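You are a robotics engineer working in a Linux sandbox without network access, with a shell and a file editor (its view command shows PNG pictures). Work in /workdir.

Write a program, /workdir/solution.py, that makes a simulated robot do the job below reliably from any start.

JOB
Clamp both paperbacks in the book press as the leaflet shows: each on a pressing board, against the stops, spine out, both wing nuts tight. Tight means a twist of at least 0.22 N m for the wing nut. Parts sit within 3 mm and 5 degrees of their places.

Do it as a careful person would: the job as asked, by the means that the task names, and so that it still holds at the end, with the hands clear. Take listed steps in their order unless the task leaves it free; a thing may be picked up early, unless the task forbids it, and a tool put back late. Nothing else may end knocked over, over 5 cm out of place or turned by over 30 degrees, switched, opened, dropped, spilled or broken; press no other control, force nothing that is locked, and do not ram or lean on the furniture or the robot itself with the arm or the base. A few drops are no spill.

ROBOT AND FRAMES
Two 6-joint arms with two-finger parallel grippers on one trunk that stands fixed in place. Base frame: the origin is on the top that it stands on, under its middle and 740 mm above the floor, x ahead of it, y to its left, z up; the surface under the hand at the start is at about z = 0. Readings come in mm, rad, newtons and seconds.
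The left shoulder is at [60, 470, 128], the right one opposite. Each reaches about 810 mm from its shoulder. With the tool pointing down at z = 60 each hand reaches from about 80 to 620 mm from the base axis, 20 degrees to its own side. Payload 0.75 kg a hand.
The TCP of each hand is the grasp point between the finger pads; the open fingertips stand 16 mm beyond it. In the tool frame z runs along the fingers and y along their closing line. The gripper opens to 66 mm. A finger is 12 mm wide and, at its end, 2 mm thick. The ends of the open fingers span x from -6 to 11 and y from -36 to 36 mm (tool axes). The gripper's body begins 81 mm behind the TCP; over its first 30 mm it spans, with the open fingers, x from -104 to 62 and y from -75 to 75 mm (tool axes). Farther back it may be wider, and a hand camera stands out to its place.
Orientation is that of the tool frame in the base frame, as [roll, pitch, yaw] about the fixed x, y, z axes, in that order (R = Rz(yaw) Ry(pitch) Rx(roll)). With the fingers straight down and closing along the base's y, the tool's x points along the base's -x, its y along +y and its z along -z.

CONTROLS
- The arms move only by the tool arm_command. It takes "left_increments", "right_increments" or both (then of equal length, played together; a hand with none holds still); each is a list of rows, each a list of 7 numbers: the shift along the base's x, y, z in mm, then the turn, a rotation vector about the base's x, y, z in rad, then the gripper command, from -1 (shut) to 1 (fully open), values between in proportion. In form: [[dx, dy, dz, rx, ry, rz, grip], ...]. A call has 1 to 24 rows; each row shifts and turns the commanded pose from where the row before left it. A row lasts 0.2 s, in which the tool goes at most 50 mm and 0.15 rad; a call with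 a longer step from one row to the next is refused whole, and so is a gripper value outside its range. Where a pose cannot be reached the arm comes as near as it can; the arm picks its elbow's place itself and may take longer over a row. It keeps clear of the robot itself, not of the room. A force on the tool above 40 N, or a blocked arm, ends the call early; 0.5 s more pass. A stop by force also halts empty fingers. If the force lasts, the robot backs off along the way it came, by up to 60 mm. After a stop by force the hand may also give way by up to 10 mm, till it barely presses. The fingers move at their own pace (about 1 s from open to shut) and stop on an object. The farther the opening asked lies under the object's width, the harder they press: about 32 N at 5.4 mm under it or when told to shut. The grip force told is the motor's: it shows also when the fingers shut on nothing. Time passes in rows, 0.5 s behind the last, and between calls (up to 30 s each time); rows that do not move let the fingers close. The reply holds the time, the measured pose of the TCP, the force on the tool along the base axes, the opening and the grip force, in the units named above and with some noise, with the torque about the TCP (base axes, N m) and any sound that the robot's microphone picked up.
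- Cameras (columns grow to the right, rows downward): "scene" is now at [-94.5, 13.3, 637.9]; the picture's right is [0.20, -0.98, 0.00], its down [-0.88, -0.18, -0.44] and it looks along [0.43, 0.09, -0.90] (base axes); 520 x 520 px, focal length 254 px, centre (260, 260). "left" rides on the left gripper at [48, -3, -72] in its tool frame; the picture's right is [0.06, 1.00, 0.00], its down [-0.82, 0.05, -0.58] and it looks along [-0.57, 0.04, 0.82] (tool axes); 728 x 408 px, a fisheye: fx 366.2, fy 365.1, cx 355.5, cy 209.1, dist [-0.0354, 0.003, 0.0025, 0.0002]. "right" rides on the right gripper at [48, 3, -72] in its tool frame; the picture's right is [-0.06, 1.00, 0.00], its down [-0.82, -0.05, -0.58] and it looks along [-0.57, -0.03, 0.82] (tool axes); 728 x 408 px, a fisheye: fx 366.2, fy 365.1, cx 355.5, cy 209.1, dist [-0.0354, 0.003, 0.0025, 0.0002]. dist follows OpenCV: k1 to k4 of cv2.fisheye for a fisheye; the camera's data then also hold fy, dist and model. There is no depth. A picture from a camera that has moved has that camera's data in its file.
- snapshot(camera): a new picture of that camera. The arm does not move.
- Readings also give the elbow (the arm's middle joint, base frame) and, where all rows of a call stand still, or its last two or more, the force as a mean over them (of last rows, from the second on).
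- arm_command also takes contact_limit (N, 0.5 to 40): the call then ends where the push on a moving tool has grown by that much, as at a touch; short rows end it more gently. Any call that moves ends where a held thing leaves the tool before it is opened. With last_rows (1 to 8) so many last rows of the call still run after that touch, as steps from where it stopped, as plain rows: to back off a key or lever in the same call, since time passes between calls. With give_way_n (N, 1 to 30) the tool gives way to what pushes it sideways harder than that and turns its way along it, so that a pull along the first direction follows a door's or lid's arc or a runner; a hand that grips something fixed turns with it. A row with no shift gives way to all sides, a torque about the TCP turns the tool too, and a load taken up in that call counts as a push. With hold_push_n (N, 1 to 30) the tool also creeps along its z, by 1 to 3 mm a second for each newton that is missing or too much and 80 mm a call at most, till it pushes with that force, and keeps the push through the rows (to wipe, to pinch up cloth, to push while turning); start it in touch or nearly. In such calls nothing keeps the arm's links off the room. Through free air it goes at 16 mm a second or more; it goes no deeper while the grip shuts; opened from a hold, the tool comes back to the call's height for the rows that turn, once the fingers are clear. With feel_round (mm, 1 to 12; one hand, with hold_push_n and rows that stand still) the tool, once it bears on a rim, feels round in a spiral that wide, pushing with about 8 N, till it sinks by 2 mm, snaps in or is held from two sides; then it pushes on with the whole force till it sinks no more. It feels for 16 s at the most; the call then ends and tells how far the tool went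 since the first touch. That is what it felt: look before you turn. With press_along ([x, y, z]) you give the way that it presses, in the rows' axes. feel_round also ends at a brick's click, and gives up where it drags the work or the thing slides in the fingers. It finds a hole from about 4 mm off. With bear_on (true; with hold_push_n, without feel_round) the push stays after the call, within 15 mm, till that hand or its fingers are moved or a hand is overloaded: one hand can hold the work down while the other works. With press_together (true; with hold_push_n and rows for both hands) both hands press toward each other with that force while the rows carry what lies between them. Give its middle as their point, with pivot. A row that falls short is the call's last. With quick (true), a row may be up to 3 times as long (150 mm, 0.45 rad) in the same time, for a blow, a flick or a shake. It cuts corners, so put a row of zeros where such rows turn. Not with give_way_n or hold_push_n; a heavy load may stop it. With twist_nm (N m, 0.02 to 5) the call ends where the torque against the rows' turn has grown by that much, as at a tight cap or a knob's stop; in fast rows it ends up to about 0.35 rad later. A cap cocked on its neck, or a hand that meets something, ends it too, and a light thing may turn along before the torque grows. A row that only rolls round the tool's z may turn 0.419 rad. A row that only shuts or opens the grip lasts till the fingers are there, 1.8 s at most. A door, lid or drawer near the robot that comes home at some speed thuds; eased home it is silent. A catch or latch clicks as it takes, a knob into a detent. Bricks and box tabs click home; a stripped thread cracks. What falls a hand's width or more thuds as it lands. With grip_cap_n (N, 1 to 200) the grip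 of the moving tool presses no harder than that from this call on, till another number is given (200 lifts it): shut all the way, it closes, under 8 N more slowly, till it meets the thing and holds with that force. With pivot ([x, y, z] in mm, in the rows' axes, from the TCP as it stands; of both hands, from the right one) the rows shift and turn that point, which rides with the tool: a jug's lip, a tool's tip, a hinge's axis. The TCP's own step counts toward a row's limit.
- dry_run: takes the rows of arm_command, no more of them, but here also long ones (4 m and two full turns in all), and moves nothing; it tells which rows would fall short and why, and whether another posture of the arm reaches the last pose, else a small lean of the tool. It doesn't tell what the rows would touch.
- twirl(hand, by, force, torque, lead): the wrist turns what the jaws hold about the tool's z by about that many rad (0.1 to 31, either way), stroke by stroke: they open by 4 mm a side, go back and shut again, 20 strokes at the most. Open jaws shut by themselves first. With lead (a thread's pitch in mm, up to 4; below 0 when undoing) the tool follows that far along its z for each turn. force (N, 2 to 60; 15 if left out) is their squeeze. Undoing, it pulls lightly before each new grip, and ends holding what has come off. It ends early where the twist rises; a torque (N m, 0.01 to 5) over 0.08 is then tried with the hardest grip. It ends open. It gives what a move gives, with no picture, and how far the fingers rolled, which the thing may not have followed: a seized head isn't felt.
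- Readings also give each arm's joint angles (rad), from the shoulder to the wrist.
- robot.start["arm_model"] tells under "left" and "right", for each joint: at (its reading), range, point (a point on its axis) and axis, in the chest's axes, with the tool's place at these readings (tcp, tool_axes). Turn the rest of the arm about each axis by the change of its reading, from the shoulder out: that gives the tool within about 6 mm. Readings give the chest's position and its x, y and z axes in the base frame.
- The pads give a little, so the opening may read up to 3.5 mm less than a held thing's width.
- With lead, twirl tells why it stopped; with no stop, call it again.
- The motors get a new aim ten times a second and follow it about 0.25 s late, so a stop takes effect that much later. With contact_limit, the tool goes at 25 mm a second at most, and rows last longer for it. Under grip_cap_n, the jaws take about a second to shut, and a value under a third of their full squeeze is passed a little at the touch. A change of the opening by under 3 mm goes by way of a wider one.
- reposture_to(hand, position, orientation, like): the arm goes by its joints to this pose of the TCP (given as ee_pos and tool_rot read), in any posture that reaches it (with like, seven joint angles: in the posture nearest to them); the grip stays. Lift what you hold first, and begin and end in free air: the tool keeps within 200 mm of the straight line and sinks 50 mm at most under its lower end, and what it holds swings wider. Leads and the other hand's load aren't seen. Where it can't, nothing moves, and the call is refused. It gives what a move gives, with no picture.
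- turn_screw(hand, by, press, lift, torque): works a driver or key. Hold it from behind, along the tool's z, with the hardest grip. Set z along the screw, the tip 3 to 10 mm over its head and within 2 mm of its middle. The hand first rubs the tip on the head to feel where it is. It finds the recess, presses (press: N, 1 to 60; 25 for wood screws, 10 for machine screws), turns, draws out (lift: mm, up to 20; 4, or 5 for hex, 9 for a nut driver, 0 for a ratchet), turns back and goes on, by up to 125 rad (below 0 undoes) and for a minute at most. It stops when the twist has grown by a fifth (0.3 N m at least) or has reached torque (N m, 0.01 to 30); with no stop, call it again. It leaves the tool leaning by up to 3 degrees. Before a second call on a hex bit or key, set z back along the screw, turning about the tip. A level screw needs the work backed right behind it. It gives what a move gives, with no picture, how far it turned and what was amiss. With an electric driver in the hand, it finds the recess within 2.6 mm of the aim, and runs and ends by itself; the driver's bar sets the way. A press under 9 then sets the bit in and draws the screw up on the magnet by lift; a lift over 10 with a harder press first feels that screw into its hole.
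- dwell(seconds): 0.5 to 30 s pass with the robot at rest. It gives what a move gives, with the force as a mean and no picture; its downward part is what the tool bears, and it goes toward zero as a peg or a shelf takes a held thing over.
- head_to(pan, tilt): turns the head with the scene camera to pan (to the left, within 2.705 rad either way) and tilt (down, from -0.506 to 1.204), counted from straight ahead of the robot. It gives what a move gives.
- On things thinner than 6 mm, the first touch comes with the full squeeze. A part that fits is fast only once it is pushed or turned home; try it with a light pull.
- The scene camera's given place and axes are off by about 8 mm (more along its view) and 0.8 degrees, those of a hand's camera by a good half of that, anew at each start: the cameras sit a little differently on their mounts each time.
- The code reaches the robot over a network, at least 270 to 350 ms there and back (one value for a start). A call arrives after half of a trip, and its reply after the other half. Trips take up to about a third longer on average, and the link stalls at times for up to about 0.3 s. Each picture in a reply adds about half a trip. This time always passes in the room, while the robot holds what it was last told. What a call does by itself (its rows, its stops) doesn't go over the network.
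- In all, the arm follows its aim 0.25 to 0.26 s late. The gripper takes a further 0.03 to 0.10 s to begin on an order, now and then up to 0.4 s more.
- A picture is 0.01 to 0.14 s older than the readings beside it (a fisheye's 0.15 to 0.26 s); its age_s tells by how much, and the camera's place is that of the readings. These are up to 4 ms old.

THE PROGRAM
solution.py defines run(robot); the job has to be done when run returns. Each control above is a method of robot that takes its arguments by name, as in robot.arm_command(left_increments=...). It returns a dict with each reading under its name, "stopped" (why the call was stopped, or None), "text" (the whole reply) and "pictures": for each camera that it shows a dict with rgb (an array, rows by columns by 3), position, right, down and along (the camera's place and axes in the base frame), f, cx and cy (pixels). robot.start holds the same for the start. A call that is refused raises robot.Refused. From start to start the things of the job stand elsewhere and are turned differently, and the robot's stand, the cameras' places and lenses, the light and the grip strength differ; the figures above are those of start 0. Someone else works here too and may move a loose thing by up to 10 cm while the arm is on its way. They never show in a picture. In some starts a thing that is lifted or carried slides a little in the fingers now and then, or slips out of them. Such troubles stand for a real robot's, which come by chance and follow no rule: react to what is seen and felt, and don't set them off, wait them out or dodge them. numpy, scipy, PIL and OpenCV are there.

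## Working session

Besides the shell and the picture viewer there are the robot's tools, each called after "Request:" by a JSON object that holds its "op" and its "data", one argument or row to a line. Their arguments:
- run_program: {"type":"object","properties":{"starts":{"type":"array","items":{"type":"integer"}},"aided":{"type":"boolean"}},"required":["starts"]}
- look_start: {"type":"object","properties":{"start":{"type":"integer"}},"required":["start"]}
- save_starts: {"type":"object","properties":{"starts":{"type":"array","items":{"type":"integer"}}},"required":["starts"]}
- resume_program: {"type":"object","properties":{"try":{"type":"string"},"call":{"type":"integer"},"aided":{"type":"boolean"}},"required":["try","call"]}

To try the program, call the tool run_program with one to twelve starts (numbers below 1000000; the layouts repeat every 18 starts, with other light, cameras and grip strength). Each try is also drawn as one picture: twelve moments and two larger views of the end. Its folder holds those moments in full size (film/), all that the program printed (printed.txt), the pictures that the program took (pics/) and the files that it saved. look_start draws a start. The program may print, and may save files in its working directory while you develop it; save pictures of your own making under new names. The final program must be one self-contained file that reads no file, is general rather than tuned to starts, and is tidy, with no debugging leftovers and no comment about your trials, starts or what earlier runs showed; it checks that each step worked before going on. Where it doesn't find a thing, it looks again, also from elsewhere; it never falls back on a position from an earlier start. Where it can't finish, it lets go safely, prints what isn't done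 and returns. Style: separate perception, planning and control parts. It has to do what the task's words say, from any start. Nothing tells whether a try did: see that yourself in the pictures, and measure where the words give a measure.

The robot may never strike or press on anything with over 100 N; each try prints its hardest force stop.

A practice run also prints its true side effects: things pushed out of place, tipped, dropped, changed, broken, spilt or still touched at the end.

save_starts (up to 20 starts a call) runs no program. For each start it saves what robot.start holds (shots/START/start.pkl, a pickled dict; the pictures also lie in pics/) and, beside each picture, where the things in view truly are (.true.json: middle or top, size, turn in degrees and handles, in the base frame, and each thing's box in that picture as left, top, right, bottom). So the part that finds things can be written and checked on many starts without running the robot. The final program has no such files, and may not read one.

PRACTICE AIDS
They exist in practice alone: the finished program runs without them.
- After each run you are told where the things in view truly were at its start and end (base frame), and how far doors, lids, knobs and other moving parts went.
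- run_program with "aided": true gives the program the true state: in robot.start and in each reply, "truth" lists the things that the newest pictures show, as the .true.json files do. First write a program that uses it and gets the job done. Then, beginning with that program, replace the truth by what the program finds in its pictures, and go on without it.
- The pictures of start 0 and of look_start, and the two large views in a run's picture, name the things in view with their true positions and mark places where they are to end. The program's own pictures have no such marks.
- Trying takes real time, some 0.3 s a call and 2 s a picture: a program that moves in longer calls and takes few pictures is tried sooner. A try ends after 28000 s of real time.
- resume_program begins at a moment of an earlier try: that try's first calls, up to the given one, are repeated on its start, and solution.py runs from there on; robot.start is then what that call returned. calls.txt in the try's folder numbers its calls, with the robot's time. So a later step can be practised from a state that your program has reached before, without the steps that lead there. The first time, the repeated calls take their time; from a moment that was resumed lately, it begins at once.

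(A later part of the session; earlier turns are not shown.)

```bash
cd /workdir && cat src/i_plan.py src/f_drive.py src/h_hand.py
```

```text
# ============================================================================
# Planning: which hand takes a thing how, and where it hands the thing over
# ============================================================================

# A thing's poses that one grasp has to serve, the first being where it rests
Stop = collections.namedtuple("Stop", "poses cost")
Leg = collections.namedtuple("Leg", "hand grasp stop final")

# Turning a nut with the fingertips: their gap, the roll before they meet the wings, and the wrist's range
STROKE_GAP, FREE_ROLL, ROLL_END = 24.0, 52 * DEG, 2.9


def stop_at(pose, cost=0.0, rise=40.0):
    return Stop(np.array([pose, shift(rise / 2 * Z) @ pose, shift(rise * Z) @ pose]), cost)


def nearer_hand(point):
    return HANDS[int(point[1] < 0)]


def lowest(shape, pose):
    return carry(pose, shape.hull)[:, 2].min()


class Planner:
    """Chooses hands, grasps and places by reach and by room."""

    LOW_THINGS, REGRASP = 36.0, 7.0
    BODY = np.array([(62, 22, -62), (-104, 30, -81), (40, 75, -81), (-40, 75, -81)])

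    def __init__(self, world, router):
        self.world, self.router = world, router

    def strain(self, hand, tools):
        """How awkward these tool poses are; infinite where the arm can't take them."""
        joints, spare = self.world.joints_for(hand, tools.reshape(-1, 4, 4))
        up, height = tools[..., 2, :3].reshape(-1, 3), tools[..., 2, 3].ravel()
        body = height + (up[:, [0, 2]] @ self.BODY[:, [0, 2]].T - np.abs(up[:, 1:2]) * self.BODY[:, 1]).min(1)
        room = self.world.drives[hand].arm.room(joints)
        cost = np.maximum(60 - spare, 0) / 10 + 5 * np.maximum(0.35 - room, 0) + np.arccos(np.clip(-up[:, 2], -1, 1))
        cost += np.maximum(np.abs(joints[:, 3]) - 1, 0) + np.maximum(70 - body, 0) / 20
        return np.where(self.router.allows(hand, joints, spare) & (body > self.LOW_THINGS), cost, np.inf).reshape(tools.shape[:-2])

    def roomy(self, hand, tools, gap, but=(), margin=3.0):
        """Whether the hand and its forearm keep off the things at all these tool poses."""
        obstacles = self.router.obstacles(but)
        return all(self.router.room(self.router.limbs(hand, joints, gap), obstacles, -margin - 3) > margin
                   for joints in self.world.joints_for(hand, tools)[0])

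    def choose(self, options, but=(), gap=66.0, margin=3.0):
        """Of (cost, hand, tool poses) the cheapest that can be done, as (hand, tool poses)."""
        options = [(cost + self.strain(hand, np.array(tools)).max(), hand, tools) for cost, hand, tools in options]
        for cost, hand, tools in sorted(options, key=lambda option: option[0]):
            if np.isfinite(cost) and self.roomy(hand, tools, gap, but, margin):
                return hand, tools
        return None, None

    def viewpoint(self, hand, point, distance, unlike=()):
        """A tool pose from which the hand's camera looks at a point, near the present one or unlike others."""
        options, now = [], self.world.tool(hand)
        for heading, lean in itertools.product(np.arange(0, 360, 30) * DEG, np.array([0, 20, 35]) * DEG):
            tool = turn(heading * Z) @ turn(lean * Y) @ pointing(0 * Z, Y, -Z)
            tool = shift(point - carry(tool @ MOUNTS[hand], distance * Z)) @ tool
            turns = [separation(tool, other)[1] for other in unlike]
            options.append((-3 * min(*turns, 1.6) if turns else 2 * separation(tool, now)[1], hand, [tool]))
        _, tools = self.choose(options, margin=25.0)
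        return tools and tools[0]

    def turner(self, nut):
        """The hand that can roll right round with its fingertips at a nut, and its lean as a rotation vector."""
        leans = [0 * Z] + [lean * DEG * np.array([np.cos(heading), np.sin(heading), 0])
                           for lean in range(4, 33, 4) for heading in np.arange(0, 360, 15) * DEG]
        options = []
        for hand, lean in itertools.product(HANDS, leans):
            tool = between_wings(self.world.pose(nut), lean)
            rolls = np.linspace(-ROLL_END, ROLL_END, 12) - self.world.joints_for(hand, tool)[0][5]
            options.append((60 * lean @ lean, hand, [tool @ turn(roll * Z) for roll in rolls]))
        hand, tools = self.choose(options, [nut], STROKE_GAP)
        return hand, hand and angle_between(tools[0][:3, 2], -Z) * unit(np.cross(tools[0][:3, 2], Z))

    def free_places(self, thing, bare):
        """Stops on the bare table where a thing may be set down."""
        places = np.array(list(itertools.product(range(-20, 500, 30), range(-300, 301, 30), [0])))
        stops = []
        for rest, yaw in itertools.product(thing.rests, np.arange(0, 360, 30) * DEG):
            pose = turn(yaw * Z) @ rest
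            footprint = carry(pose, thing.shape.hull) * (1, 1, 0)
            stops += [stop_at(shift(place) @ pose, self.REGRASP) for place in places[bare(places[:, None] + footprint).all(1)]]
        return stops

    def next_leg(self, thing, targets, between=()):
        """The first leg of the cheapest way that takes a thing to one of the targets, by way of other places if need be."""
        pose, holder = self.world.pose(thing), self.world.holder(thing)
        ways = [(hand, grasp) for hand in HANDS for grasp in thing.grasps]
        if holder:
            tool = inverse(self.world.values[thing])
            alike = min(range(len(ways)), key=lambda i: np.dot((1, 60), separation(ways[i][1].pose, tool)))
            ways.append((holder, ways[alike][1]._replace(pose=tool)))
        stops = [stop_at(pose), *targets, *between]
        final = np.isin(np.arange(len(stops)), np.arange(len(targets)) + 1)
        poses, costs = np.array([stop.poses for stop in stops]), np.array([stop.cost for stop in stops])
        floors = np.array([min(lowest(thing.shape, stop.poses[0]), 12) for stop in stops])
        table = np.zeros((len(stops), len(ways)))
        for i, (hand, grasp) in enumerate(ways):
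            tools = np.concatenate([poses @ grasp.pose, poses[:, :1] @ grasp.pose @ shift(-30 * Z)], axis=1)
            strain = self.strain(hand, tools).max(1)
            tips = tools[:, 0, 2, 3] + (tools[:, 0, 2, :3] @ FINGER_ENDS.T).min(1)
            as_held = bool(holder) and i == len(ways) - 1
            allowed = ((tips > floors - 2.5) | as_held) & (final | (strain < 4.5) | (np.arange(len(stops)) == 0))
            table[:, i] = np.where(allowed, strain + grasp.cost / 2, np.inf)
        if holder:
            table[0] = [np.inf] * (len(ways) - 1) + [0]
        for _ in range(400):
            chain = self.cheapest(table, costs, final)
            if chain is None:
                break
            tight = [(stop, way) for stop, way in chain
                     if not (holder and stop == 0)
                     and not self.serves(thing, stops[stop], *ways[way], -0.5 if final[stop] or stop == 0 else 12.0)]
            if not tight:
                return Leg(*ways[chain[0][1]], stops[chain[1][0]], final[chain[1][0]])
            for stop, way in tight:
                table[stop, way] = np.inf
        return None

    def serves(self, thing, stop, hand, grasp, margin):
        """Whether there is room for a grasp at a stop."""
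        return self.roomy(hand, stop.poses @ grasp.pose, grasp.opening, [thing], margin)

    @staticmethod
    def cheapest(table, costs, final):
        """The cheapest chain of (stop, way) pairs from stop 0 to a final stop."""
        to_go = np.where(final, costs, np.inf)
        for _ in range(2):
            held = (table + to_go[:, None]).min(0)
            to_go = np.where(final, costs, costs + (table + held).min(1))
            to_go[0] = np.inf
        stop, chain = 0, []
        while not final[stop]:
            held = (table + to_go[:, None]).min(0)
            way = (table[stop] + held).argmin()
            if not np.isfinite(table[stop, way] + held[way]):
                return None
            chain += [(stop, way), ((table[:, way] + to_go).argmin(), way)]
            stop = chain[-1][0]
        return chain


def plate_stops(press, height):
    """A board or the platen at its height in the press, either way round, and over the studs."""
    return [Stop(np.array([press @ flat(0, 0, level, yaw) for level in (height + over, STUD_TOP, STUD_TOP + 12)]), cost)
            for yaw in (0, np.pi) for over, cost in ((6, 0.0), (12, 3 * Planner.REGRASP))]


def wiggle(size):
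    """Shifts and turns that rub a plate's two holes round on the studs."""
    k = np.arange(1, 23)
    sizes = size * np.interp(k, (0, 4, 10, 19, 22), (0, 0, 1, 1, 0))
    return np.column_stack([0.8 * sizes * np.cos(1.05 * k), sizes * np.sin(1.05 * k), sizes * np.sin(0.65 * k) / 130])


def star(size, heading):
    """Shifts and turns that rub a plate to and fro, each time in another direction."""
    k = np.arange(1, 23)
    sizes = size * np.interp(k, (0, 2, 19, 22), (0, 1, 1, 0))
    out, headings = sizes * np.sin(2 * np.pi * k / 7), heading + 0.15 * k
    return np.column_stack([out * np.cos(headings), out * np.sin(headings), sizes * np.sin(0.65 * k) / 325])


def guesses():
    """Shifts and turns at which to try a plate on the studs, the likeliest first."""
    steps = sorted(itertools.product((0, -1, 1), repeat=3), key=lambda step: np.abs(step).sum())
    return np.array([steps[0], *steps[:15]]) * (2.4, 2.4, DEG)


BOOK_SHORT, BOOK_RETREAT, END_GAP = 25.0, 34.0, 34.0


def book_tilted(book, height, tilt):
    """In the press's frame: a book that stands on its fore edge, short of the stops, with the spine raised."""
    return turn(-tilt * X, np.array([0, STOP_Y - BOOK_SHORT, height])) @ shift(-BOOK_SHORT * Y) @ book_seat(book, height)


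def book_seat(book, height):
    return shift(0, STOP_Y - BOOK_WIDTH / 2, height + book.shape.bounds[1, 2])


def book_stops(press, book, height):
    """A tilted book on its board, and where the hand would have it with the spine let down and in drawing back."""
    stops = []
    for tilt in np.array([30, 37, 44, 51, 58]) * DEG:
        tilted, spine = book_tilted(book, height, tilt), -BOOK_WIDTH / 2 * Y
        lowered = shift(carry(book_tilted(book, height, 0) - tilted, spine) - 6 * Y) @ tilted @ shift(17 * Z)
        stops.append(Stop(press @ np.array([tilted, lowered, lowered @ shift(-BOOK_RETREAT * Y)]), abs(tilt - 37 * DEG) * 6))
    return stops


def book_face(side):
    """In a book's frame, the middle of its spine (side 0) or of an end, with y pointing into the book."""
    return flat(side * BOOK_LENGTH / 2, 0, 0, side * np.pi / 2) if side else shift(0, -BOOK_WIDTH / 2, 0)


def pushes(book, faces, gap):
    """Ways to push a face of a book through these poses with both fingertips, so far apart."""
    options, thickness = [], np.ptp(book.shape.bounds[:, 2])
    for hand, lean, cant in itertools.product(HANDS, np.array([-20, -10, 0, 10, 22, 35, 50, 60]) * DEG, (0, -7, 7)):
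        tool = turn(cant / gap * Y) @ turn(lean * X) @ pointing(0 * Z, -X, -Z)
        bulge = (thickness / 2 + 2) * max(np.tan(FINGER_TAPER - lean), 0)
        tool = shift((0, -bulge, -2 + abs(cant) / 4) - carry(tool, FINGER_ENDS[0])) @ tool
        options.append((4 * abs(lean - 22 * DEG) + abs(cant) / 3, hand, [face @ tool for face in faces]))
    return options


def on_stud(side, level, yaw=0.0):
    return flat(side * STUD_X, 0, level, yaw)


def nut_stops(press, sides):
    """A nut on one of these studs at any turn: where its thread starts, and over the stud."""
    return [Stop(press @ np.array([on_stud(side, level, yaw) for level in (THREAD_START, STUD_TOP + 8, STUD_TOP + 24)]), 0.0)
            for side in sides for yaw in np.arange(0, 360, 15) * DEG]


def between_wings(nut, lean):
    """The tool pose with the fingertips on either side of a nut's hub, leaning by a rotation vector."""
    height = 11 + 9 * np.linalg.norm(lean)
    return shift(carry(nut, height * Z)) @ turn(lean) @ flat(0, 0, FINGERTIP, yaw_of(nut)) @ pointing(0 * Z, Y, -Z)


# ============================================================================
# Control: one arm's motion
# ============================================================================

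class Trouble(Exception):
    """A step didn't work out."""


def require(condition, complaint):
    if not condition:
        raise Trouble(complaint)


class Link:
    """The robot with its newest readings."""

    def __init__(self, robot):
        self.robot, self.readings = robot, dict(robot.start)

    def call(self, control, **arguments):
        try:
            reply = getattr(self.robot, control)(**arguments)
        except self.robot.Refused as refusal:
            raise Trouble(f"{control} was refused: {refusal}") from refusal
        self.readings.update(reply)
        return reply


class Drive:
    """Moves an arm's joint readings along paths, leading each joint by its friction and its load."""

    BAND = np.array([1.3, 12.5, 4.5, 0.8, 3.5, 2.8]) / 1000
    NOTCH = np.array([0.9, 1.0, 1.2, 1.8, 1.8, 1.8]) / 1000
    STIFFNESS = np.array([400, 380, 400, 150, 150, 60]) * 1000.0
    OPEN = 66.0

    def __init__(self, link, hand):
        self.link, self.hand = link, hand
        self.arm = Kinematics(link.readings["arm_model"][hand], link.readings["chest position"])
        self.aim, self.sag, self.lead = self.joints, np.zeros(6), np.zeros(6)
        self.opening, self.anchored = self.OPEN, False

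    def read(self, name):
        return np.array(self.link.readings[f"{self.hand}_{name}"])

    @property
    def joints(self):
        return self.read("joint angles")[self.arm.used] * self.arm.signs

    @property
    def gap(self):
        return float(self.read("finger_gap"))

    def anchor(self):
        """Makes the commanded pose a known one again, as it isn't at first and after a stop."""
        if not self.anchored:
            self.anchored, aim = True, self.joints + self.sag
            pose, like = self.arm.tool(aim), self.read("joint angles").tolist()
            self.link.call("reposture_to", hand=self.hand, position=pose[:3, 3].tolist(), like=like,
                           orientation=Rotation.from_matrix(pose[:3, :3]).as_euler("xyz").tolist())
            self.aim, self.lead = aim, np.zeros(6)

    def send(self, steps, **options):
        """Plays rows of shifts and turns; returns why they were stopped, if they were."""
        grip = float(np.clip(2 * self.opening / self.OPEN - 1, -1, 1))
        rows = [[*map(float, step), grip] for step in steps]
        for first in range(0, len(rows), 24):
            reply = self.link.call("arm_command", **{f"{self.hand}_increments": rows[first:first + 24]}, **options)
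            if reply["stopped"]:
                self.aim, self.lead, self.anchored = self.joints, np.zeros(6), False
                return reply["stopped"]
        return None

    def open_to(self, opening):
        if opening != self.opening:
            self.opening = opening
            self.send(np.zeros((1, 6)))

    def roll(self, angle, pace=0.4, **options):
        """Turns the last joint alone, clockwise as seen from behind the tool."""
        count, axis = int(abs(angle) / pace) + 1, self.arm.tool(self.aim)[:3, 2]
        self.aim = self.aim + angle * np.eye(6)[5]
        return self.send([np.r_[0 * Z, axis * angle / count]] * count + [np.zeros(6)] * 2, **options)

    @property
    def twist(self):
        """The torque that the last joint gives, clockwise as seen from behind the tool."""
        return float(-self.read("torque") @ self.arm.tool(self.joints)[:3, 2])

    def follow(self, path, touching=False, push=(0, 0, 0), rest=1, **options):
        """Passes through these joint readings, one to a row, while a push of the tool (N) builds up.

        In touch with something, a lag isn't taken for sag.
        """
        start = previous = self.joints
        pose, steps, plain = self.arm.tool(self.aim), [], self.aim - self.lead
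        side = np.clip((plain - start - self.sag) / self.BAND, -1, 1)
        needed = np.abs(np.array(path) - start).max(0) > self.NOTCH
        lead = np.r_[push, np.cross(pose[:3, 3], push)] @ self.arm.screws(start) / self.STIFFNESS
        for joints, fresh in zip(path, np.minimum(np.arange(1, len(path) + 1) / min(len(path), 4), 1)):
            side = np.clip(side + 2 * (joints - previous) / self.NOTCH, -1, 1)
            self.aim = np.where(needed, joints + self.sag + side * self.BAND, plain) + fresh * lead + (1 - fresh) * self.lead
            previous, before, pose = joints, pose, self.arm.tool(self.aim)
            step = np.concatenate([pose[:3, 3] - before[:3, 3], rotation_of(pose @ inverse(before))])
            parts = int(max(np.linalg.norm(step[:3]) / 49, np.linalg.norm(step[3:]) / 0.149)) + 1
            steps += [step / parts] * parts
        self.lead = lead
        stopped = self.send(steps + [np.zeros(6)] * rest, **options)
        if not touching and not stopped:
            lag = self.aim - self.joints
            slid = np.abs(self.joints - start) > 3 * self.NOTCH
            self.sag = np.where(slid, lag - side * self.BAND, np.clip(self.sag, lag - self.BAND, lag + self.BAND))
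        return stopped


class Hand:
    """Moves a tool to true poses."""

    def __init__(self, name, world, router):
        self.name, self.world, self.router, self.drive = name, world, router, world.drives[name]

    @property
    def pose(self):
        return self.world.tool(self.name)

    @property
    def home(self):
        shoulder = self.drive.arm.shoulder
        return pointing((shoulder[0] + 210, 1.06 * shoulder[1], 300), Y, -Z)

    def paced(self, leg, pace):
        """A leg as rows of at most so many mm, that begin and end softly."""
        tools = [self.drive.arm.tool(joints) for joints in leg]
        gaps = np.array([separation(a, b) for a, b in zip(tools, tools[1:])])
        efforts = np.maximum.reduce([gaps[:, 0], 280 * gaps[:, 1], 260 * np.abs(np.diff(leg, axis=0)).max(1)])
        along = np.append(0, np.cumsum(efforts + 1e-9))
        count = int(np.ceil(along[-1] / pace)) + 2 * (along[-1] > 12)
        speeds = np.minimum(np.minimum(np.arange(count), np.arange(count)[::-1]) + 1, 3)
        marks = along[-1] * np.cumsum(speeds) / speeds.sum()
        return list(np.column_stack([np.interp(marks, along, column) for column in np.transpose(leg)]))

    def holding_at(self, pose):
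        """The tool pose that brings the held thing to this pose."""
        return pose @ inverse(self.world.values[self.world.held(self.name)])

    def go(self, path, **options):
        """Follows joint readings; goes on after an alarm about a lost load if the fingers still have it."""
        gap, load = self.drive.gap, self.world.held(self.name)
        stopped = self.drive.follow(path, **options)
        if stopped and "left the tool" in stopped and abs(self.drive.gap - gap) < 2:
            nearest = np.abs(np.array(path) - self.drive.joints).max(1).argmin()
            stopped = self.drive.follow(path[nearest:], **options)
        if load and (stopped or options.get("touching")):
            self.world.doubt(load, spread((0.8, 0.2, 0.8), (0.4, 2, 0.4), inverse(self.world.values[load])))
        require(not stopped, f"the {self.name} hand was {stopped}")

    def travel(self, goal):
        """Goes to a pose in free air, or as near as the arm reaches, round what is in the way."""
        self.drive.anchor()
        legs = self.router.route(self.name, self.router.drawn_in(self.name, goal))
        require(legs, f"the {self.name} hand has no free way")
        self.go([row for leg in legs for row in self.paced(leg, 24.0 if self.world.held(self.name) else 34.0)], rest=2)

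    def park(self):
        if separation(self.pose, self.home)[0] > 40:
            self.travel(self.home)

    def glide(self, *goals, pace=12.0, **options):
        """Goes along straight lines."""
        poses = [self.pose, *goals]
        path = np.vstack([self.router.line(self.name, a, b) for a, b in zip(poses, poses[1:])])
        require(np.abs(np.diff(path, axis=0)).max() < 0.3, f"the {self.name} arm can't follow the line")
        self.go(self.paced(path, pace), **options)

    def trace(self, poses, **options):
        """Passes through tool poses, one to a row, in touch with something."""
        self.go(self.world.joints_for(self.name, poses)[0], touching=True, **options)

    def settle(self, goal, within=0.8, tries=4, lever=100.0):
        """Goes to a pose and corrects till it is off by no more than this sideways."""
        for _ in range(tries):
            off = goal[:3, 3] - self.pose[:3, 3]
            if max(np.hypot(*off[:2]), abs(off[2]) / 1.5, lever * separation(goal, self.pose)[1]) < within:
                break
            self.glide(goal, pace=8.0)

    def withdraw(self, distance):
        self.glide(self.router.drawn_in(self.name, self.pose @ shift(-distance * Z)))

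    def lift(self, height, **options):
        self.glide(self.router.drawn_in(self.name, shift(height * Z) @ self.pose), **options)
```

```bash
cd /workdir && cat src/j_skills.py dev/dbg.py
```

```text
# ============================================================================
# Control: finding, taking and setting down things
# ============================================================================

class Handler:
    """Knows the things on the table and gets any of them into a hand that can put it in its place."""

    def __init__(self, robot):
        self.link = Link(robot)
        self.world = World({hand: Drive(self.link, hand) for hand in HANDS})
        self.eyes, self.router = Eyes(self.link, self.world), Router(self.world)
        self.planner = Planner(self.world, self.router)
        self.hands = {hand: Hand(hand, self.world, self.router) for hand in HANDS}
        self.press, self.leaflet = Thing("press", press_shape(), [shift(0, 0, 0)]), Thing("leaflet", leaflet_shape())
        self.boards, self.nuts = [make_board(), make_board()], [make_nut(), make_nut()]
        self.books, self.platen = [make_book("green"), make_book("pink")], make_platen()
        self.kinds = [[self.press], self.boards, self.books[:1], self.books[1:], [self.platen], self.nuts]
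        self.rack, self.grasps = Thing("parts holder", rack_shape()), {}

    @property
    def stack(self):
        """The press and what lies in it."""
        return [self.press] + [thing for thing, carrier in self.world.carrier.items() if carrier is self.press]

    @property
    def stack_top(self):
        return BED + sum(PLATEN_THICK if thing is self.platen else np.ptp(thing.shape.bounds[:, 2])
                         for thing in self.stack[1:] if thing not in self.nuts)

    def kind_of(self, thing):
        return next(kind for kind in self.kinds if thing in kind)

    def middle_of(self, thing):
        return carry(self.world.pose(thing), thing.shape.bounds.mean(0))

    def use(self, name):
        """Gives a hand the room to work in."""
        self.hands[HANDS[name == "left"]].park()
        return self.hands[name]

    def park(self):
        for hand in self.hands.values():
            hand.park()

    def scan(self, pan=0.0, tilt=1.0):
        """Brings all loose things up to date from a scene picture, with the hands out of the way."""
        world = self.world
        self.park()
        self.link.call("head_to", pan=pan, tilt=tilt)
        picture = self.eyes.picture("scene")
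        for kind in self.kinds:
            for thing in kind:
                loose = thing in world.values and thing not in world.carrier
                if loose and not self.eyes.see(picture, thing) and thing not in (self.press, *self.nuts):
                    world.forget(thing)
            self.eyes.find(picture, kind)
        if self.rack not in world.values and all(book in world.values for book in self.books):
            rack = rack_under(*map(world.pose, self.books))
            if rack is not None:
                world.place(self.rack, rack, (12, 12, 0.5), (0.2, 0.2, 3))
                self.eyes.see(picture, self.rack, roving=False)
        leaflet = find_leaflet(picture, world.camera("scene", picture))
        if leaflet is not None:
            world.place(self.leaflet, leaflet, 10, 3)
        return picture

    def search(self, thing):
        """Looks round with the head, then with the hands, till the thing is known."""
        known, kind = self.world.values, self.kind_of(thing)
        for pan, tilt in ((0.0, 1.0), (0.5, 1.0), (-0.5, 1.0), (0.0, 1.2)):
            if thing not in known:
                self.eyes.find(self.scan(pan, tilt), kind, [self.stack_top])
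            if self.eyes.vague(thing):
                self.examine(kind, self.middle_of(thing), 200)
        places = [np.array([x, y, 0]) for x, y in itertools.product((400, 200, 560), (-280, -80, 120, 340))]
        for place in [self.middle_of(self.press)] * 2 + places if self.press in known else places:
            if thing not in known:
                self.examine(kind, place, 330, [self.world.tool(nearer_hand(place))])
        require(thing in known, f"the {thing.name} isn't to be seen")

    def examine(self, kind, point, distance, unlike=()):
        """Looks for things of a kind with a hand's camera, in place of any vague idea of them."""
        name = nearer_hand(point)
        if self.view(name, point, distance, unlike):
            for thing in filter(self.eyes.vague, kind):
                self.world.forget(thing)
            self.eyes.find(self.eyes.picture(name), kind, [4.0, 22.0, BED, self.stack_top])

    def view(self, name, point, distance, unlike=()):
        """Aims a hand's camera at a point, if it can."""
        tool = self.planner.viewpoint(name, point, distance, unlike)
        if tool is not None:
            hand = self.use(name)
            hand.travel(tool)
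            hand.drive.open_to(Drive.OPEN)
        return tool is not None

    def inspect(self, hand, thing):
        """Makes sure of where a thing is, from elsewhere if need be; tells whether the first look did."""
        views = []
        for name in (hand.name, hand.name, *HANDS):
            if views and not self.view(name, self.middle_of(thing), 230, views):
                continue
            if self.eyes.look(name, thing, besides=[other for other in self.stack if other is not thing]):
                return not views
            views.append(self.world.tool(name))
        self.world.forget(thing)
        raise Trouble(f"the {thing.name} isn't where it was put")

    def calibrate(self):
        """Finds each arm's and camera's errors by looking at the press from several sides."""
        world, press = self.world, self.press
        for name in HANDS:
            self.eyes.check_fingers(name)
        self.search(press)
        world.place(press, levelled(world.pose(press), 0), (30, 30, 0.4), (0.15, 0.15, 5))
        for name in HANDS:
            views, seen = [], 0
            for thing in [press, self.platen, *self.boards, press] * 2:
                while seen < 4 and thing in world.values and self.view(name, self.middle_of(thing), 290, views):
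                    views.append(world.tool(name))
                    if not self.eyes.look(name, thing):
                        break
                    seen += 1
            require(seen, f"the {name} hand's camera sees nothing that it knows")

    def fetch(self, thing, targets):
        """Takes a thing so that a hand can bring it to one of the targets; returns the hand and that target."""
        for _ in range(8):
            self.search(thing)
            leg = self.planner.next_leg(thing, targets())
            if leg is None:
                places = self.free_places(thing)
                self.search(thing)
                leg = self.planner.next_leg(thing, targets(), places)
            if leg is None and not self.world.holder(thing):
                self.world.forget(thing)
            require(leg, f"no hand can bring the {thing.name} to its place")
            hand = self.use(leg.hand)
            if self.world.holder(thing) or self.take(hand, thing, leg.grasp):
                if leg.final:
                    return hand, leg.stop.poses[0]
                self.set_down(hand, leg.stop.poses[0])
        raise Trouble(f"the {thing.name} doesn't stay where it was")

    def free_places(self, thing):
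        """Where a thing may stand for a while: on the bare table, and a nut also on the platen's handle."""
        places = self.planner.free_places(thing, self.eyes.bare_table(self.scan()))
        if self.world.holder(thing):
            places += [stop_at(shift(8 * Z) @ place.poses[0], 2 * Planner.REGRASP) for place in places]
        if thing in self.nuts and self.platen in self.stack:
            handle = self.world.pose(self.platen)
            places += [stop_at(handle @ flat(x, 0, HANDLE_TOP, yaw), 2 * Planner.REGRASP, 24)
                       for x in (-35, 0, 35) for yaw in np.arange(0, 360, 15) * DEG]
        return places

    def take(self, hand, thing, grasp):
        """Grasps a thing and lifts it, unless it is in the press; gives up if it isn't where the grasp was planned."""
        world, planned, stowed = self.world, self.world.pose(thing), thing in self.stack
        beside = [self.rack] * (thing in self.nuts and self.rack in world.values)
        for back in (110, 45, 24):
            tool = world.pose(thing) @ grasp.pose @ shift(-back * Z)
            if back > 30:
                hand.travel(tool)
            else:
                hand.settle(tool, 2.0, 2)
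            hand.drive.open_to(grasp.opening)
            picture = self.eyes.picture(hand.name)
            if not self.eyes.see(picture, thing):
                world.forget(thing)
                self.eyes.find(picture, self.kind_of(thing))
                return False
            for other in beside:
                self.eyes.see(picture, other, roving=False)
            distance, angle = separation(planned, world.pose(thing))
            if distance > 35 or angle > 0.35 or not self.planner.serves(thing, stop_at(world.pose(thing)), hand.name, grasp, -2.0):
                return False
        hand.settle(world.pose(thing) @ grasp.pose, 1.2, 3)
        hand.drive.open_to(0)
        require(abs(hand.drive.gap - grasp.width + 1) < 3.5, f"the fingers missed the {thing.name}")
        in_tool = inverse(hand.pose) @ world.pose(thing)
        in_tool = shift(-carry(in_tool, grasp.pose[:3, 3])[1] * Y) @ in_tool
        world.place(thing, in_tool, 1.5, 2.0, hand.name)
        self.grasps[hand.name] = grasp
        if not stowed:
            hand.lift(40, pace=8.0)
        self.check_hold(hand)
        return True

    def has_hold(self, hand):
        return hand.drive.gap > self.grasps[hand.name].width - 5

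    def check_hold(self, hand, besides=()):
        """Makes sure that a hand still has its thing, and sees how it lies in the fingers."""
        thing = self.world.held(hand.name)
        require(self.has_hold(hand), f"the {thing.name} slipped out")
        self.eyes.look(hand.name, thing, besides=besides)

    def set_down(self, hand, pose):
        """Stands the held thing on what is below this pose."""
        hand.travel(hand.holding_at(shift(40 * Z) @ pose))
        self.check_hold(hand)
        hand.settle(hand.holding_at(shift(8 * Z) @ pose), 1.5, 3)
        hand.glide(hand.holding_at(shift(-1.5 * Z) @ pose), pace=3.0, touching=True)
        thing = self.let_go(hand)
        self.world.place(thing, shift(*(self.world.pose(thing) - pose)[:2, 3], 0) @ pose, (2, 2, 0.7), (0.7, 0.7, 3))
        hand.withdraw(40)
        if not self.eyes.look(hand.name, thing):
            self.world.forget(thing)

    def let_go(self, hand):
        thing = self.world.held(hand.name)
        self.world.place(thing, self.world.pose(thing), 3, 3)
        hand.drive.open_to(self.grasps[hand.name].opening)
        return thing


import time,pickle
np.set_printoptions(suppress=True,precision=1,linewidth=190)
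_log=open('log.txt','w');_t0=time.time();_S={}
def log(*a):
    print('[%3d]'%_S.get('n',0),*a,file=_log);_log.flush()
def tw(T): return to_twist(T)*[1,1,1,1/DEG,1/DEG,1/DEG]
_call=Link.call
def _c(self,control,**k):
    r=_call(self,control,**k);_S['n']=_S.get('n',0)+1;_S['link']=self
    if r.get('stopped'): log('STOPPED',control,r['stopped'])
    for w in('thud','click','crack','sound'):
        if w in r.get('text',''): log('SOUND',[l for l in r['text'].split('\n') if w in l]);break
    if r.get('truth'): _S.setdefault('truth',{}).update({n:[t for t in r['truth'] if t['name']==n] for n in{t['name'] for t in r['truth']}})
    return r
Link.call=_c
def truth(name):
    return [(t['centre'],t['yaw'],t['tilt']) for t in _S.get('truth',{}).get(name,[])]
_pic=Eyes.picture
def _p(self,name,**k):
    p=_pic(self,name,**k);p.n=_S['n'];p.k=_S['k']=_S.get('k',0)+1;p.over=p.data['rgb'][:,:,::-1].copy();return p
Eyes.picture=_p
def _draw(p,shape,T,col,screens=()):
    s=Sighting(p,shape,T,screens)
    for x in s.pixels[s.clear]: cv2.circle(p.over,tuple((x*8).round().astype(int)),6,col,-1,cv2.LINE_AA,3)
    cv2.imwrite('ov_%04d_%s.jpg'%(p.n,p.name),p.over[::-1,::-1] if p.name!='scene' else p.over,[1,88])
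_match=match
def match(picture,shape,expected,cov,screens=()):
    f=_match(picture,shape,expected,cov,screens)
    if _S.get('record'):
        with open('matches.pkl','ab') as o: pickle.dump(dict(n=picture.n,k=picture.k,name=picture.name,clear=np.packbits(picture.clear>0),white=_S['job'].eyes.white[picture.name],what=_S.get('what'),colour=shape.colour,expected=expected,cov=cov,screens=[(a.boxes,b) for a,b in screens],pose=f.pose,share=f.share,count=f.count,contrast=f.contrast),o)
    _S.setdefault('fits',[]).append(f);return f
_see=Eyes.see
def _s(self,p,thing,**k):
    _S['what']=thing.name;w=self.world;rel=w.relation(p.name,p,thing);P0=w.pose(thing);_S['fits']=[];sc=self.screens(p,[thing]);cov=w.covariance.copy()
    f=_see(self,p,thing,**k);g=f or _S['fits'][0]
    c2=w.covariance;w.covariance=cov;chi=w.weigh(g,rel)[2];w.covariance=c2
    _draw(p,thing.shape,g.pose,(0,0,255) if f else (255,0,255),sc)
    _S['what']=None;P=w.pose(thing);mid=shift(thing.shape.bounds.mean(0))
    log(' see',p.name,thing.name,'OK' if f else 'FAIL',' '.join('(%d %.2f %.2f)'%(x.count,x.share,x.contrast) for x in _S['fits']),'chi %.0f'%chi,'d',tw(inverse(rel[0]@mid)@g.pose@mid),'at',(P@mid)[:3,3],'yaw %.1f'%(yaw_of(P)/DEG),'up',P[:3,2]/DEG,('held %s'%tw(_S['job'].grasps[w.holder(thing)].pose@w.values[thing]) if w.holder(thing) else ''))
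    return f
Eyes.see=_s
def state(h,goal=None,tag=''):
    d=h.drive;P=h.pose
    log(tag,h.name,'at',P[:3,3],('err %s %s'%(P[:3,3]-goal[:3,3],rotation_of(P@inverse(goal))/DEG) if goal is not None else ''),'F',d.read('contact_force'),'T',np.array2string(d.read('torque'),precision=2),'gap',d.gap,d.read('grasp_force'))
def calib(w):
    for h in HANDS: log(h,'off',w.values[h,'offsets']/DEG,'sd',np.sqrt(np.diag(w.covariance)[w.slots[h,'offsets']])/DEG,'mount',tw(inverse(MOUNTS[h])@w.values[h,'mount']),'slack',tw(w.values[h,'slack']))
    log('scene',tw(w.values['scene']))

_leg=Planner.next_leg
def _l(self,thing,targets,between=()):
    t=time.process_time();r=_leg(self,thing,targets,between)
    log('PLAN',thing.name,'places',len(between),'%.1fs'%(time.process_time()-t),r and (r.hand,'grasp',[i for i,g in enumerate(thing.grasps) if g is r.grasp],'final' if r.final else 'via',tw(r.stop.poses[0])))
    return r
Planner.next_leg=_l
def everything(j): return [j.press,j.leaflet]+j.boards+j.books+[j.platen]+j.nuts+[j.rack]
def save(j,tag):
    E=everything(j);k=lambda x:E.index(x) if isinstance(x,Thing) else x;w=j.world
    d=dict(values={k(a):v for a,v in w.values.items()},slots={k(a):v for a,v in w.slots.items()},cov=w.covariance,carrier={k(a):k(b) for a,b in w.carrier.items()},last=w.last,
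      drives={h:(x.aim,x.sag,x.opening,x.lead) for h,x in w.drives.items()},readings={a:v for a,v in j.link.readings.items() if a!='truth'},white=j.eyes.white,pixels={k(a):v for a,v in j.eyes.pixels.items()},grasps={h:tuple(g) for h,g in j.grasps.items()},n=_S['n'],extra=_S.get('extra'))
    pickle.dump(d,open('%s.pkl'%tag,'wb'));log('SAVED',tag,'call',_S['n'])
def load(robot,path):
    d=pickle.load(open(path,'rb'))
    class R:
        start={**d['readings'],**{k:v for k,v in robot.start.items() if k!='pictures'},'pictures':pickle.load(open('/workdir/shots/0/start.pkl','rb'))['pictures']}
        def __getattr__(s,n): return getattr(robot,n)
    j=Job(R());E=everything(j);k=lambda x:E[x] if isinstance(x,int) else x;w=j.world
    w.values={k(a):v for a,v in d['values'].items()};w.slots={k(a):v for a,v in d['slots'].items()};w.covariance=d['cov'];w.carrier={k(a):k(b) for a,b in d['carrier'].items()};w.last=d['last']
    for h,x in w.drives.items():
        x.aim,x.sag,x.opening,x.lead=d['drives'][h];log(h,'joint diff',(x.joints-np.array(d['readings'][h+'_joint angles'])[x.arm.used]*x.arm.signs)*1000)
    j.eyes.white=d['white'];j.eyes.pixels={k(a):v for a,v in d['pixels'].items()};j.grasps={h:Grasp(*g) for h,g in d['grasps'].items()};_S['n']=d['n'];_S['job']=j;_S['extra']=d.get('extra')
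    return j

_follow=Drive.follow
def _fo(self,path,touching=False,**k):
    q0=self.joints;r=_follow(self,path,touching,**k)
    if _S.get('record'):
        with open('drive.pkl','ab') as o: pickle.dump(dict(n=_S['n'],hand=self.hand,q0=q0,goal=np.array(path[-1]),before=np.array(path[max(-2,-len(path))]),q=self.joints,aim=self.aim,sag=self.sag,touching=touching,F=self.read('contact_force'),T=self.read('torque'),tool=self.arm.tool(self.joints),screws=self.arm.screws(self.joints),held=getattr(_S['job'].world.held(self.hand),'name',None)),o)
    return r
Drive.follow=_fo

import traceback
_print=print
def print(*a,**k):
    _print(*a,**k)
    if 'file' not in k: log('PRINT',*a)
def _wrap(cls,name,before=None,after=None):
    f=getattr(cls,name)
    @functools.wraps(f)
    def g(self,*a,**k):
        if before: before(self,*a,**k)
        r=f(self,*a,**k)
        if after: after(self,r,*a,**k)
        return r
    setattr(cls,name,g)
def _ch(j,r,hand,*a,**k):
    t=j.world.held(hand.name);state(hand,None,'hold')
    if np.hypot(*j.in_press(t)[:2,3])<160: log('   in press',t.name,tw(j.in_press(t)),'holes %s'%j.holes(t)[:,2] if t in j.boards+[j.platen] else '')
_wrap(Job,'check_hold',after=_ch)
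_wrap(Job,'inspect',after=lambda j,r,h,t:log('INSPECT',t.name,r,tw(j.in_press(t))))
_wrap(Job,'push_book',before=lambda j,b,h,s:log('PUSH',s,j.misfit(b,h)/(1,1,DEG)),after=lambda j,r,b,h,s:log('PUSHED',s,r,j.misfit(b,h)/(1,1,DEG)))
_wrap(Job,'seat_book',after=lambda j,r,b,h:log('SEATED',j.misfit(b,h)/(1,1,DEG)))
_wrap(Job,'get_clear',before=lambda j,h:state(h,None,'CLEAR'))
_wrap(Job,'calibrate',after=lambda j,r:calib(j.world))
_wrap(Job,'scan',after=lambda j,r,*a:log('SCAN',[(t.name[:5],list(map(round,j.middle_of(t))),round(yaw_of(j.world.pose(t))/DEG)) for t in j.world.things if t not in j.world.carrier]))
_wrap(Planner,'turner',after=lambda p,r,n:_S.__setitem__('turner',r))
def _rn(j,h,n):
    _S['rolls']=[];_S['j6']=h.drive.joints[5];_S['off']=(inverse(j.world.pose(n))@h.pose@shift(16*Z))[:3,3]
_wrap(Job,'reach_nut',after=_rn)
_wrap(Drive,'roll',after=lambda d,r,a,*x,**k:_S.setdefault('rolls',[]).append('%.0f:%.2f'%((d.joints[5]-_S.get('j6',0))/DEG,d.twist)))
_wrap(Job,'turn_nut',after=lambda j,r,n,limit=None:log('TURN',j.nuts.index(n),_S['turner'][0],'lean %.0f'%(np.linalg.norm(_S['turner'][1])/DEG),'limit',limit,r,'level %.1f'%j.nut_level(n),'off',_S['off'],' '.join(_S['rolls'])))
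def _at(j,step):
    _S['job']=j;_S['step']=_S.get('step',-1)+1;log('STEP',_S['step'],getattr(step,'func',step).__name__,'t',j.link.readings['time_s'],'cpu %.0f'%time.process_time())
    if _S['step']: save(j,'step%d'%_S['step'])
_wrap(Job,'attempt',before=_at)
_run=run
def run(robot):
    _S['step']=-1;_S['n']=0;_S['record']=type(robot).__name__!='Mock'
    try: _run(robot)
    except Exception: print(traceback.format_exc()[-700:])
def resume(robot,path,step):
    j=load(robot,path);steps=j.steps()[step:];_S['step']=step-1
    try:
        while steps and j.attempt(steps[0][1]): steps.pop(0)
        j.leave();print('left',len(steps))
    except Exception: print(traceback.format_exc()[-700:])
_wrap(Job,'examine',after=lambda j,r,kind,*a:log('EXAMINE',[(t.name[:5],list(map(round,j.middle_of(t))),round(yaw_of(j.world.pose(t))/DEG),round(j.world.pose(t)[2,2],2)) for t in kind if t in j.world.values]))
```

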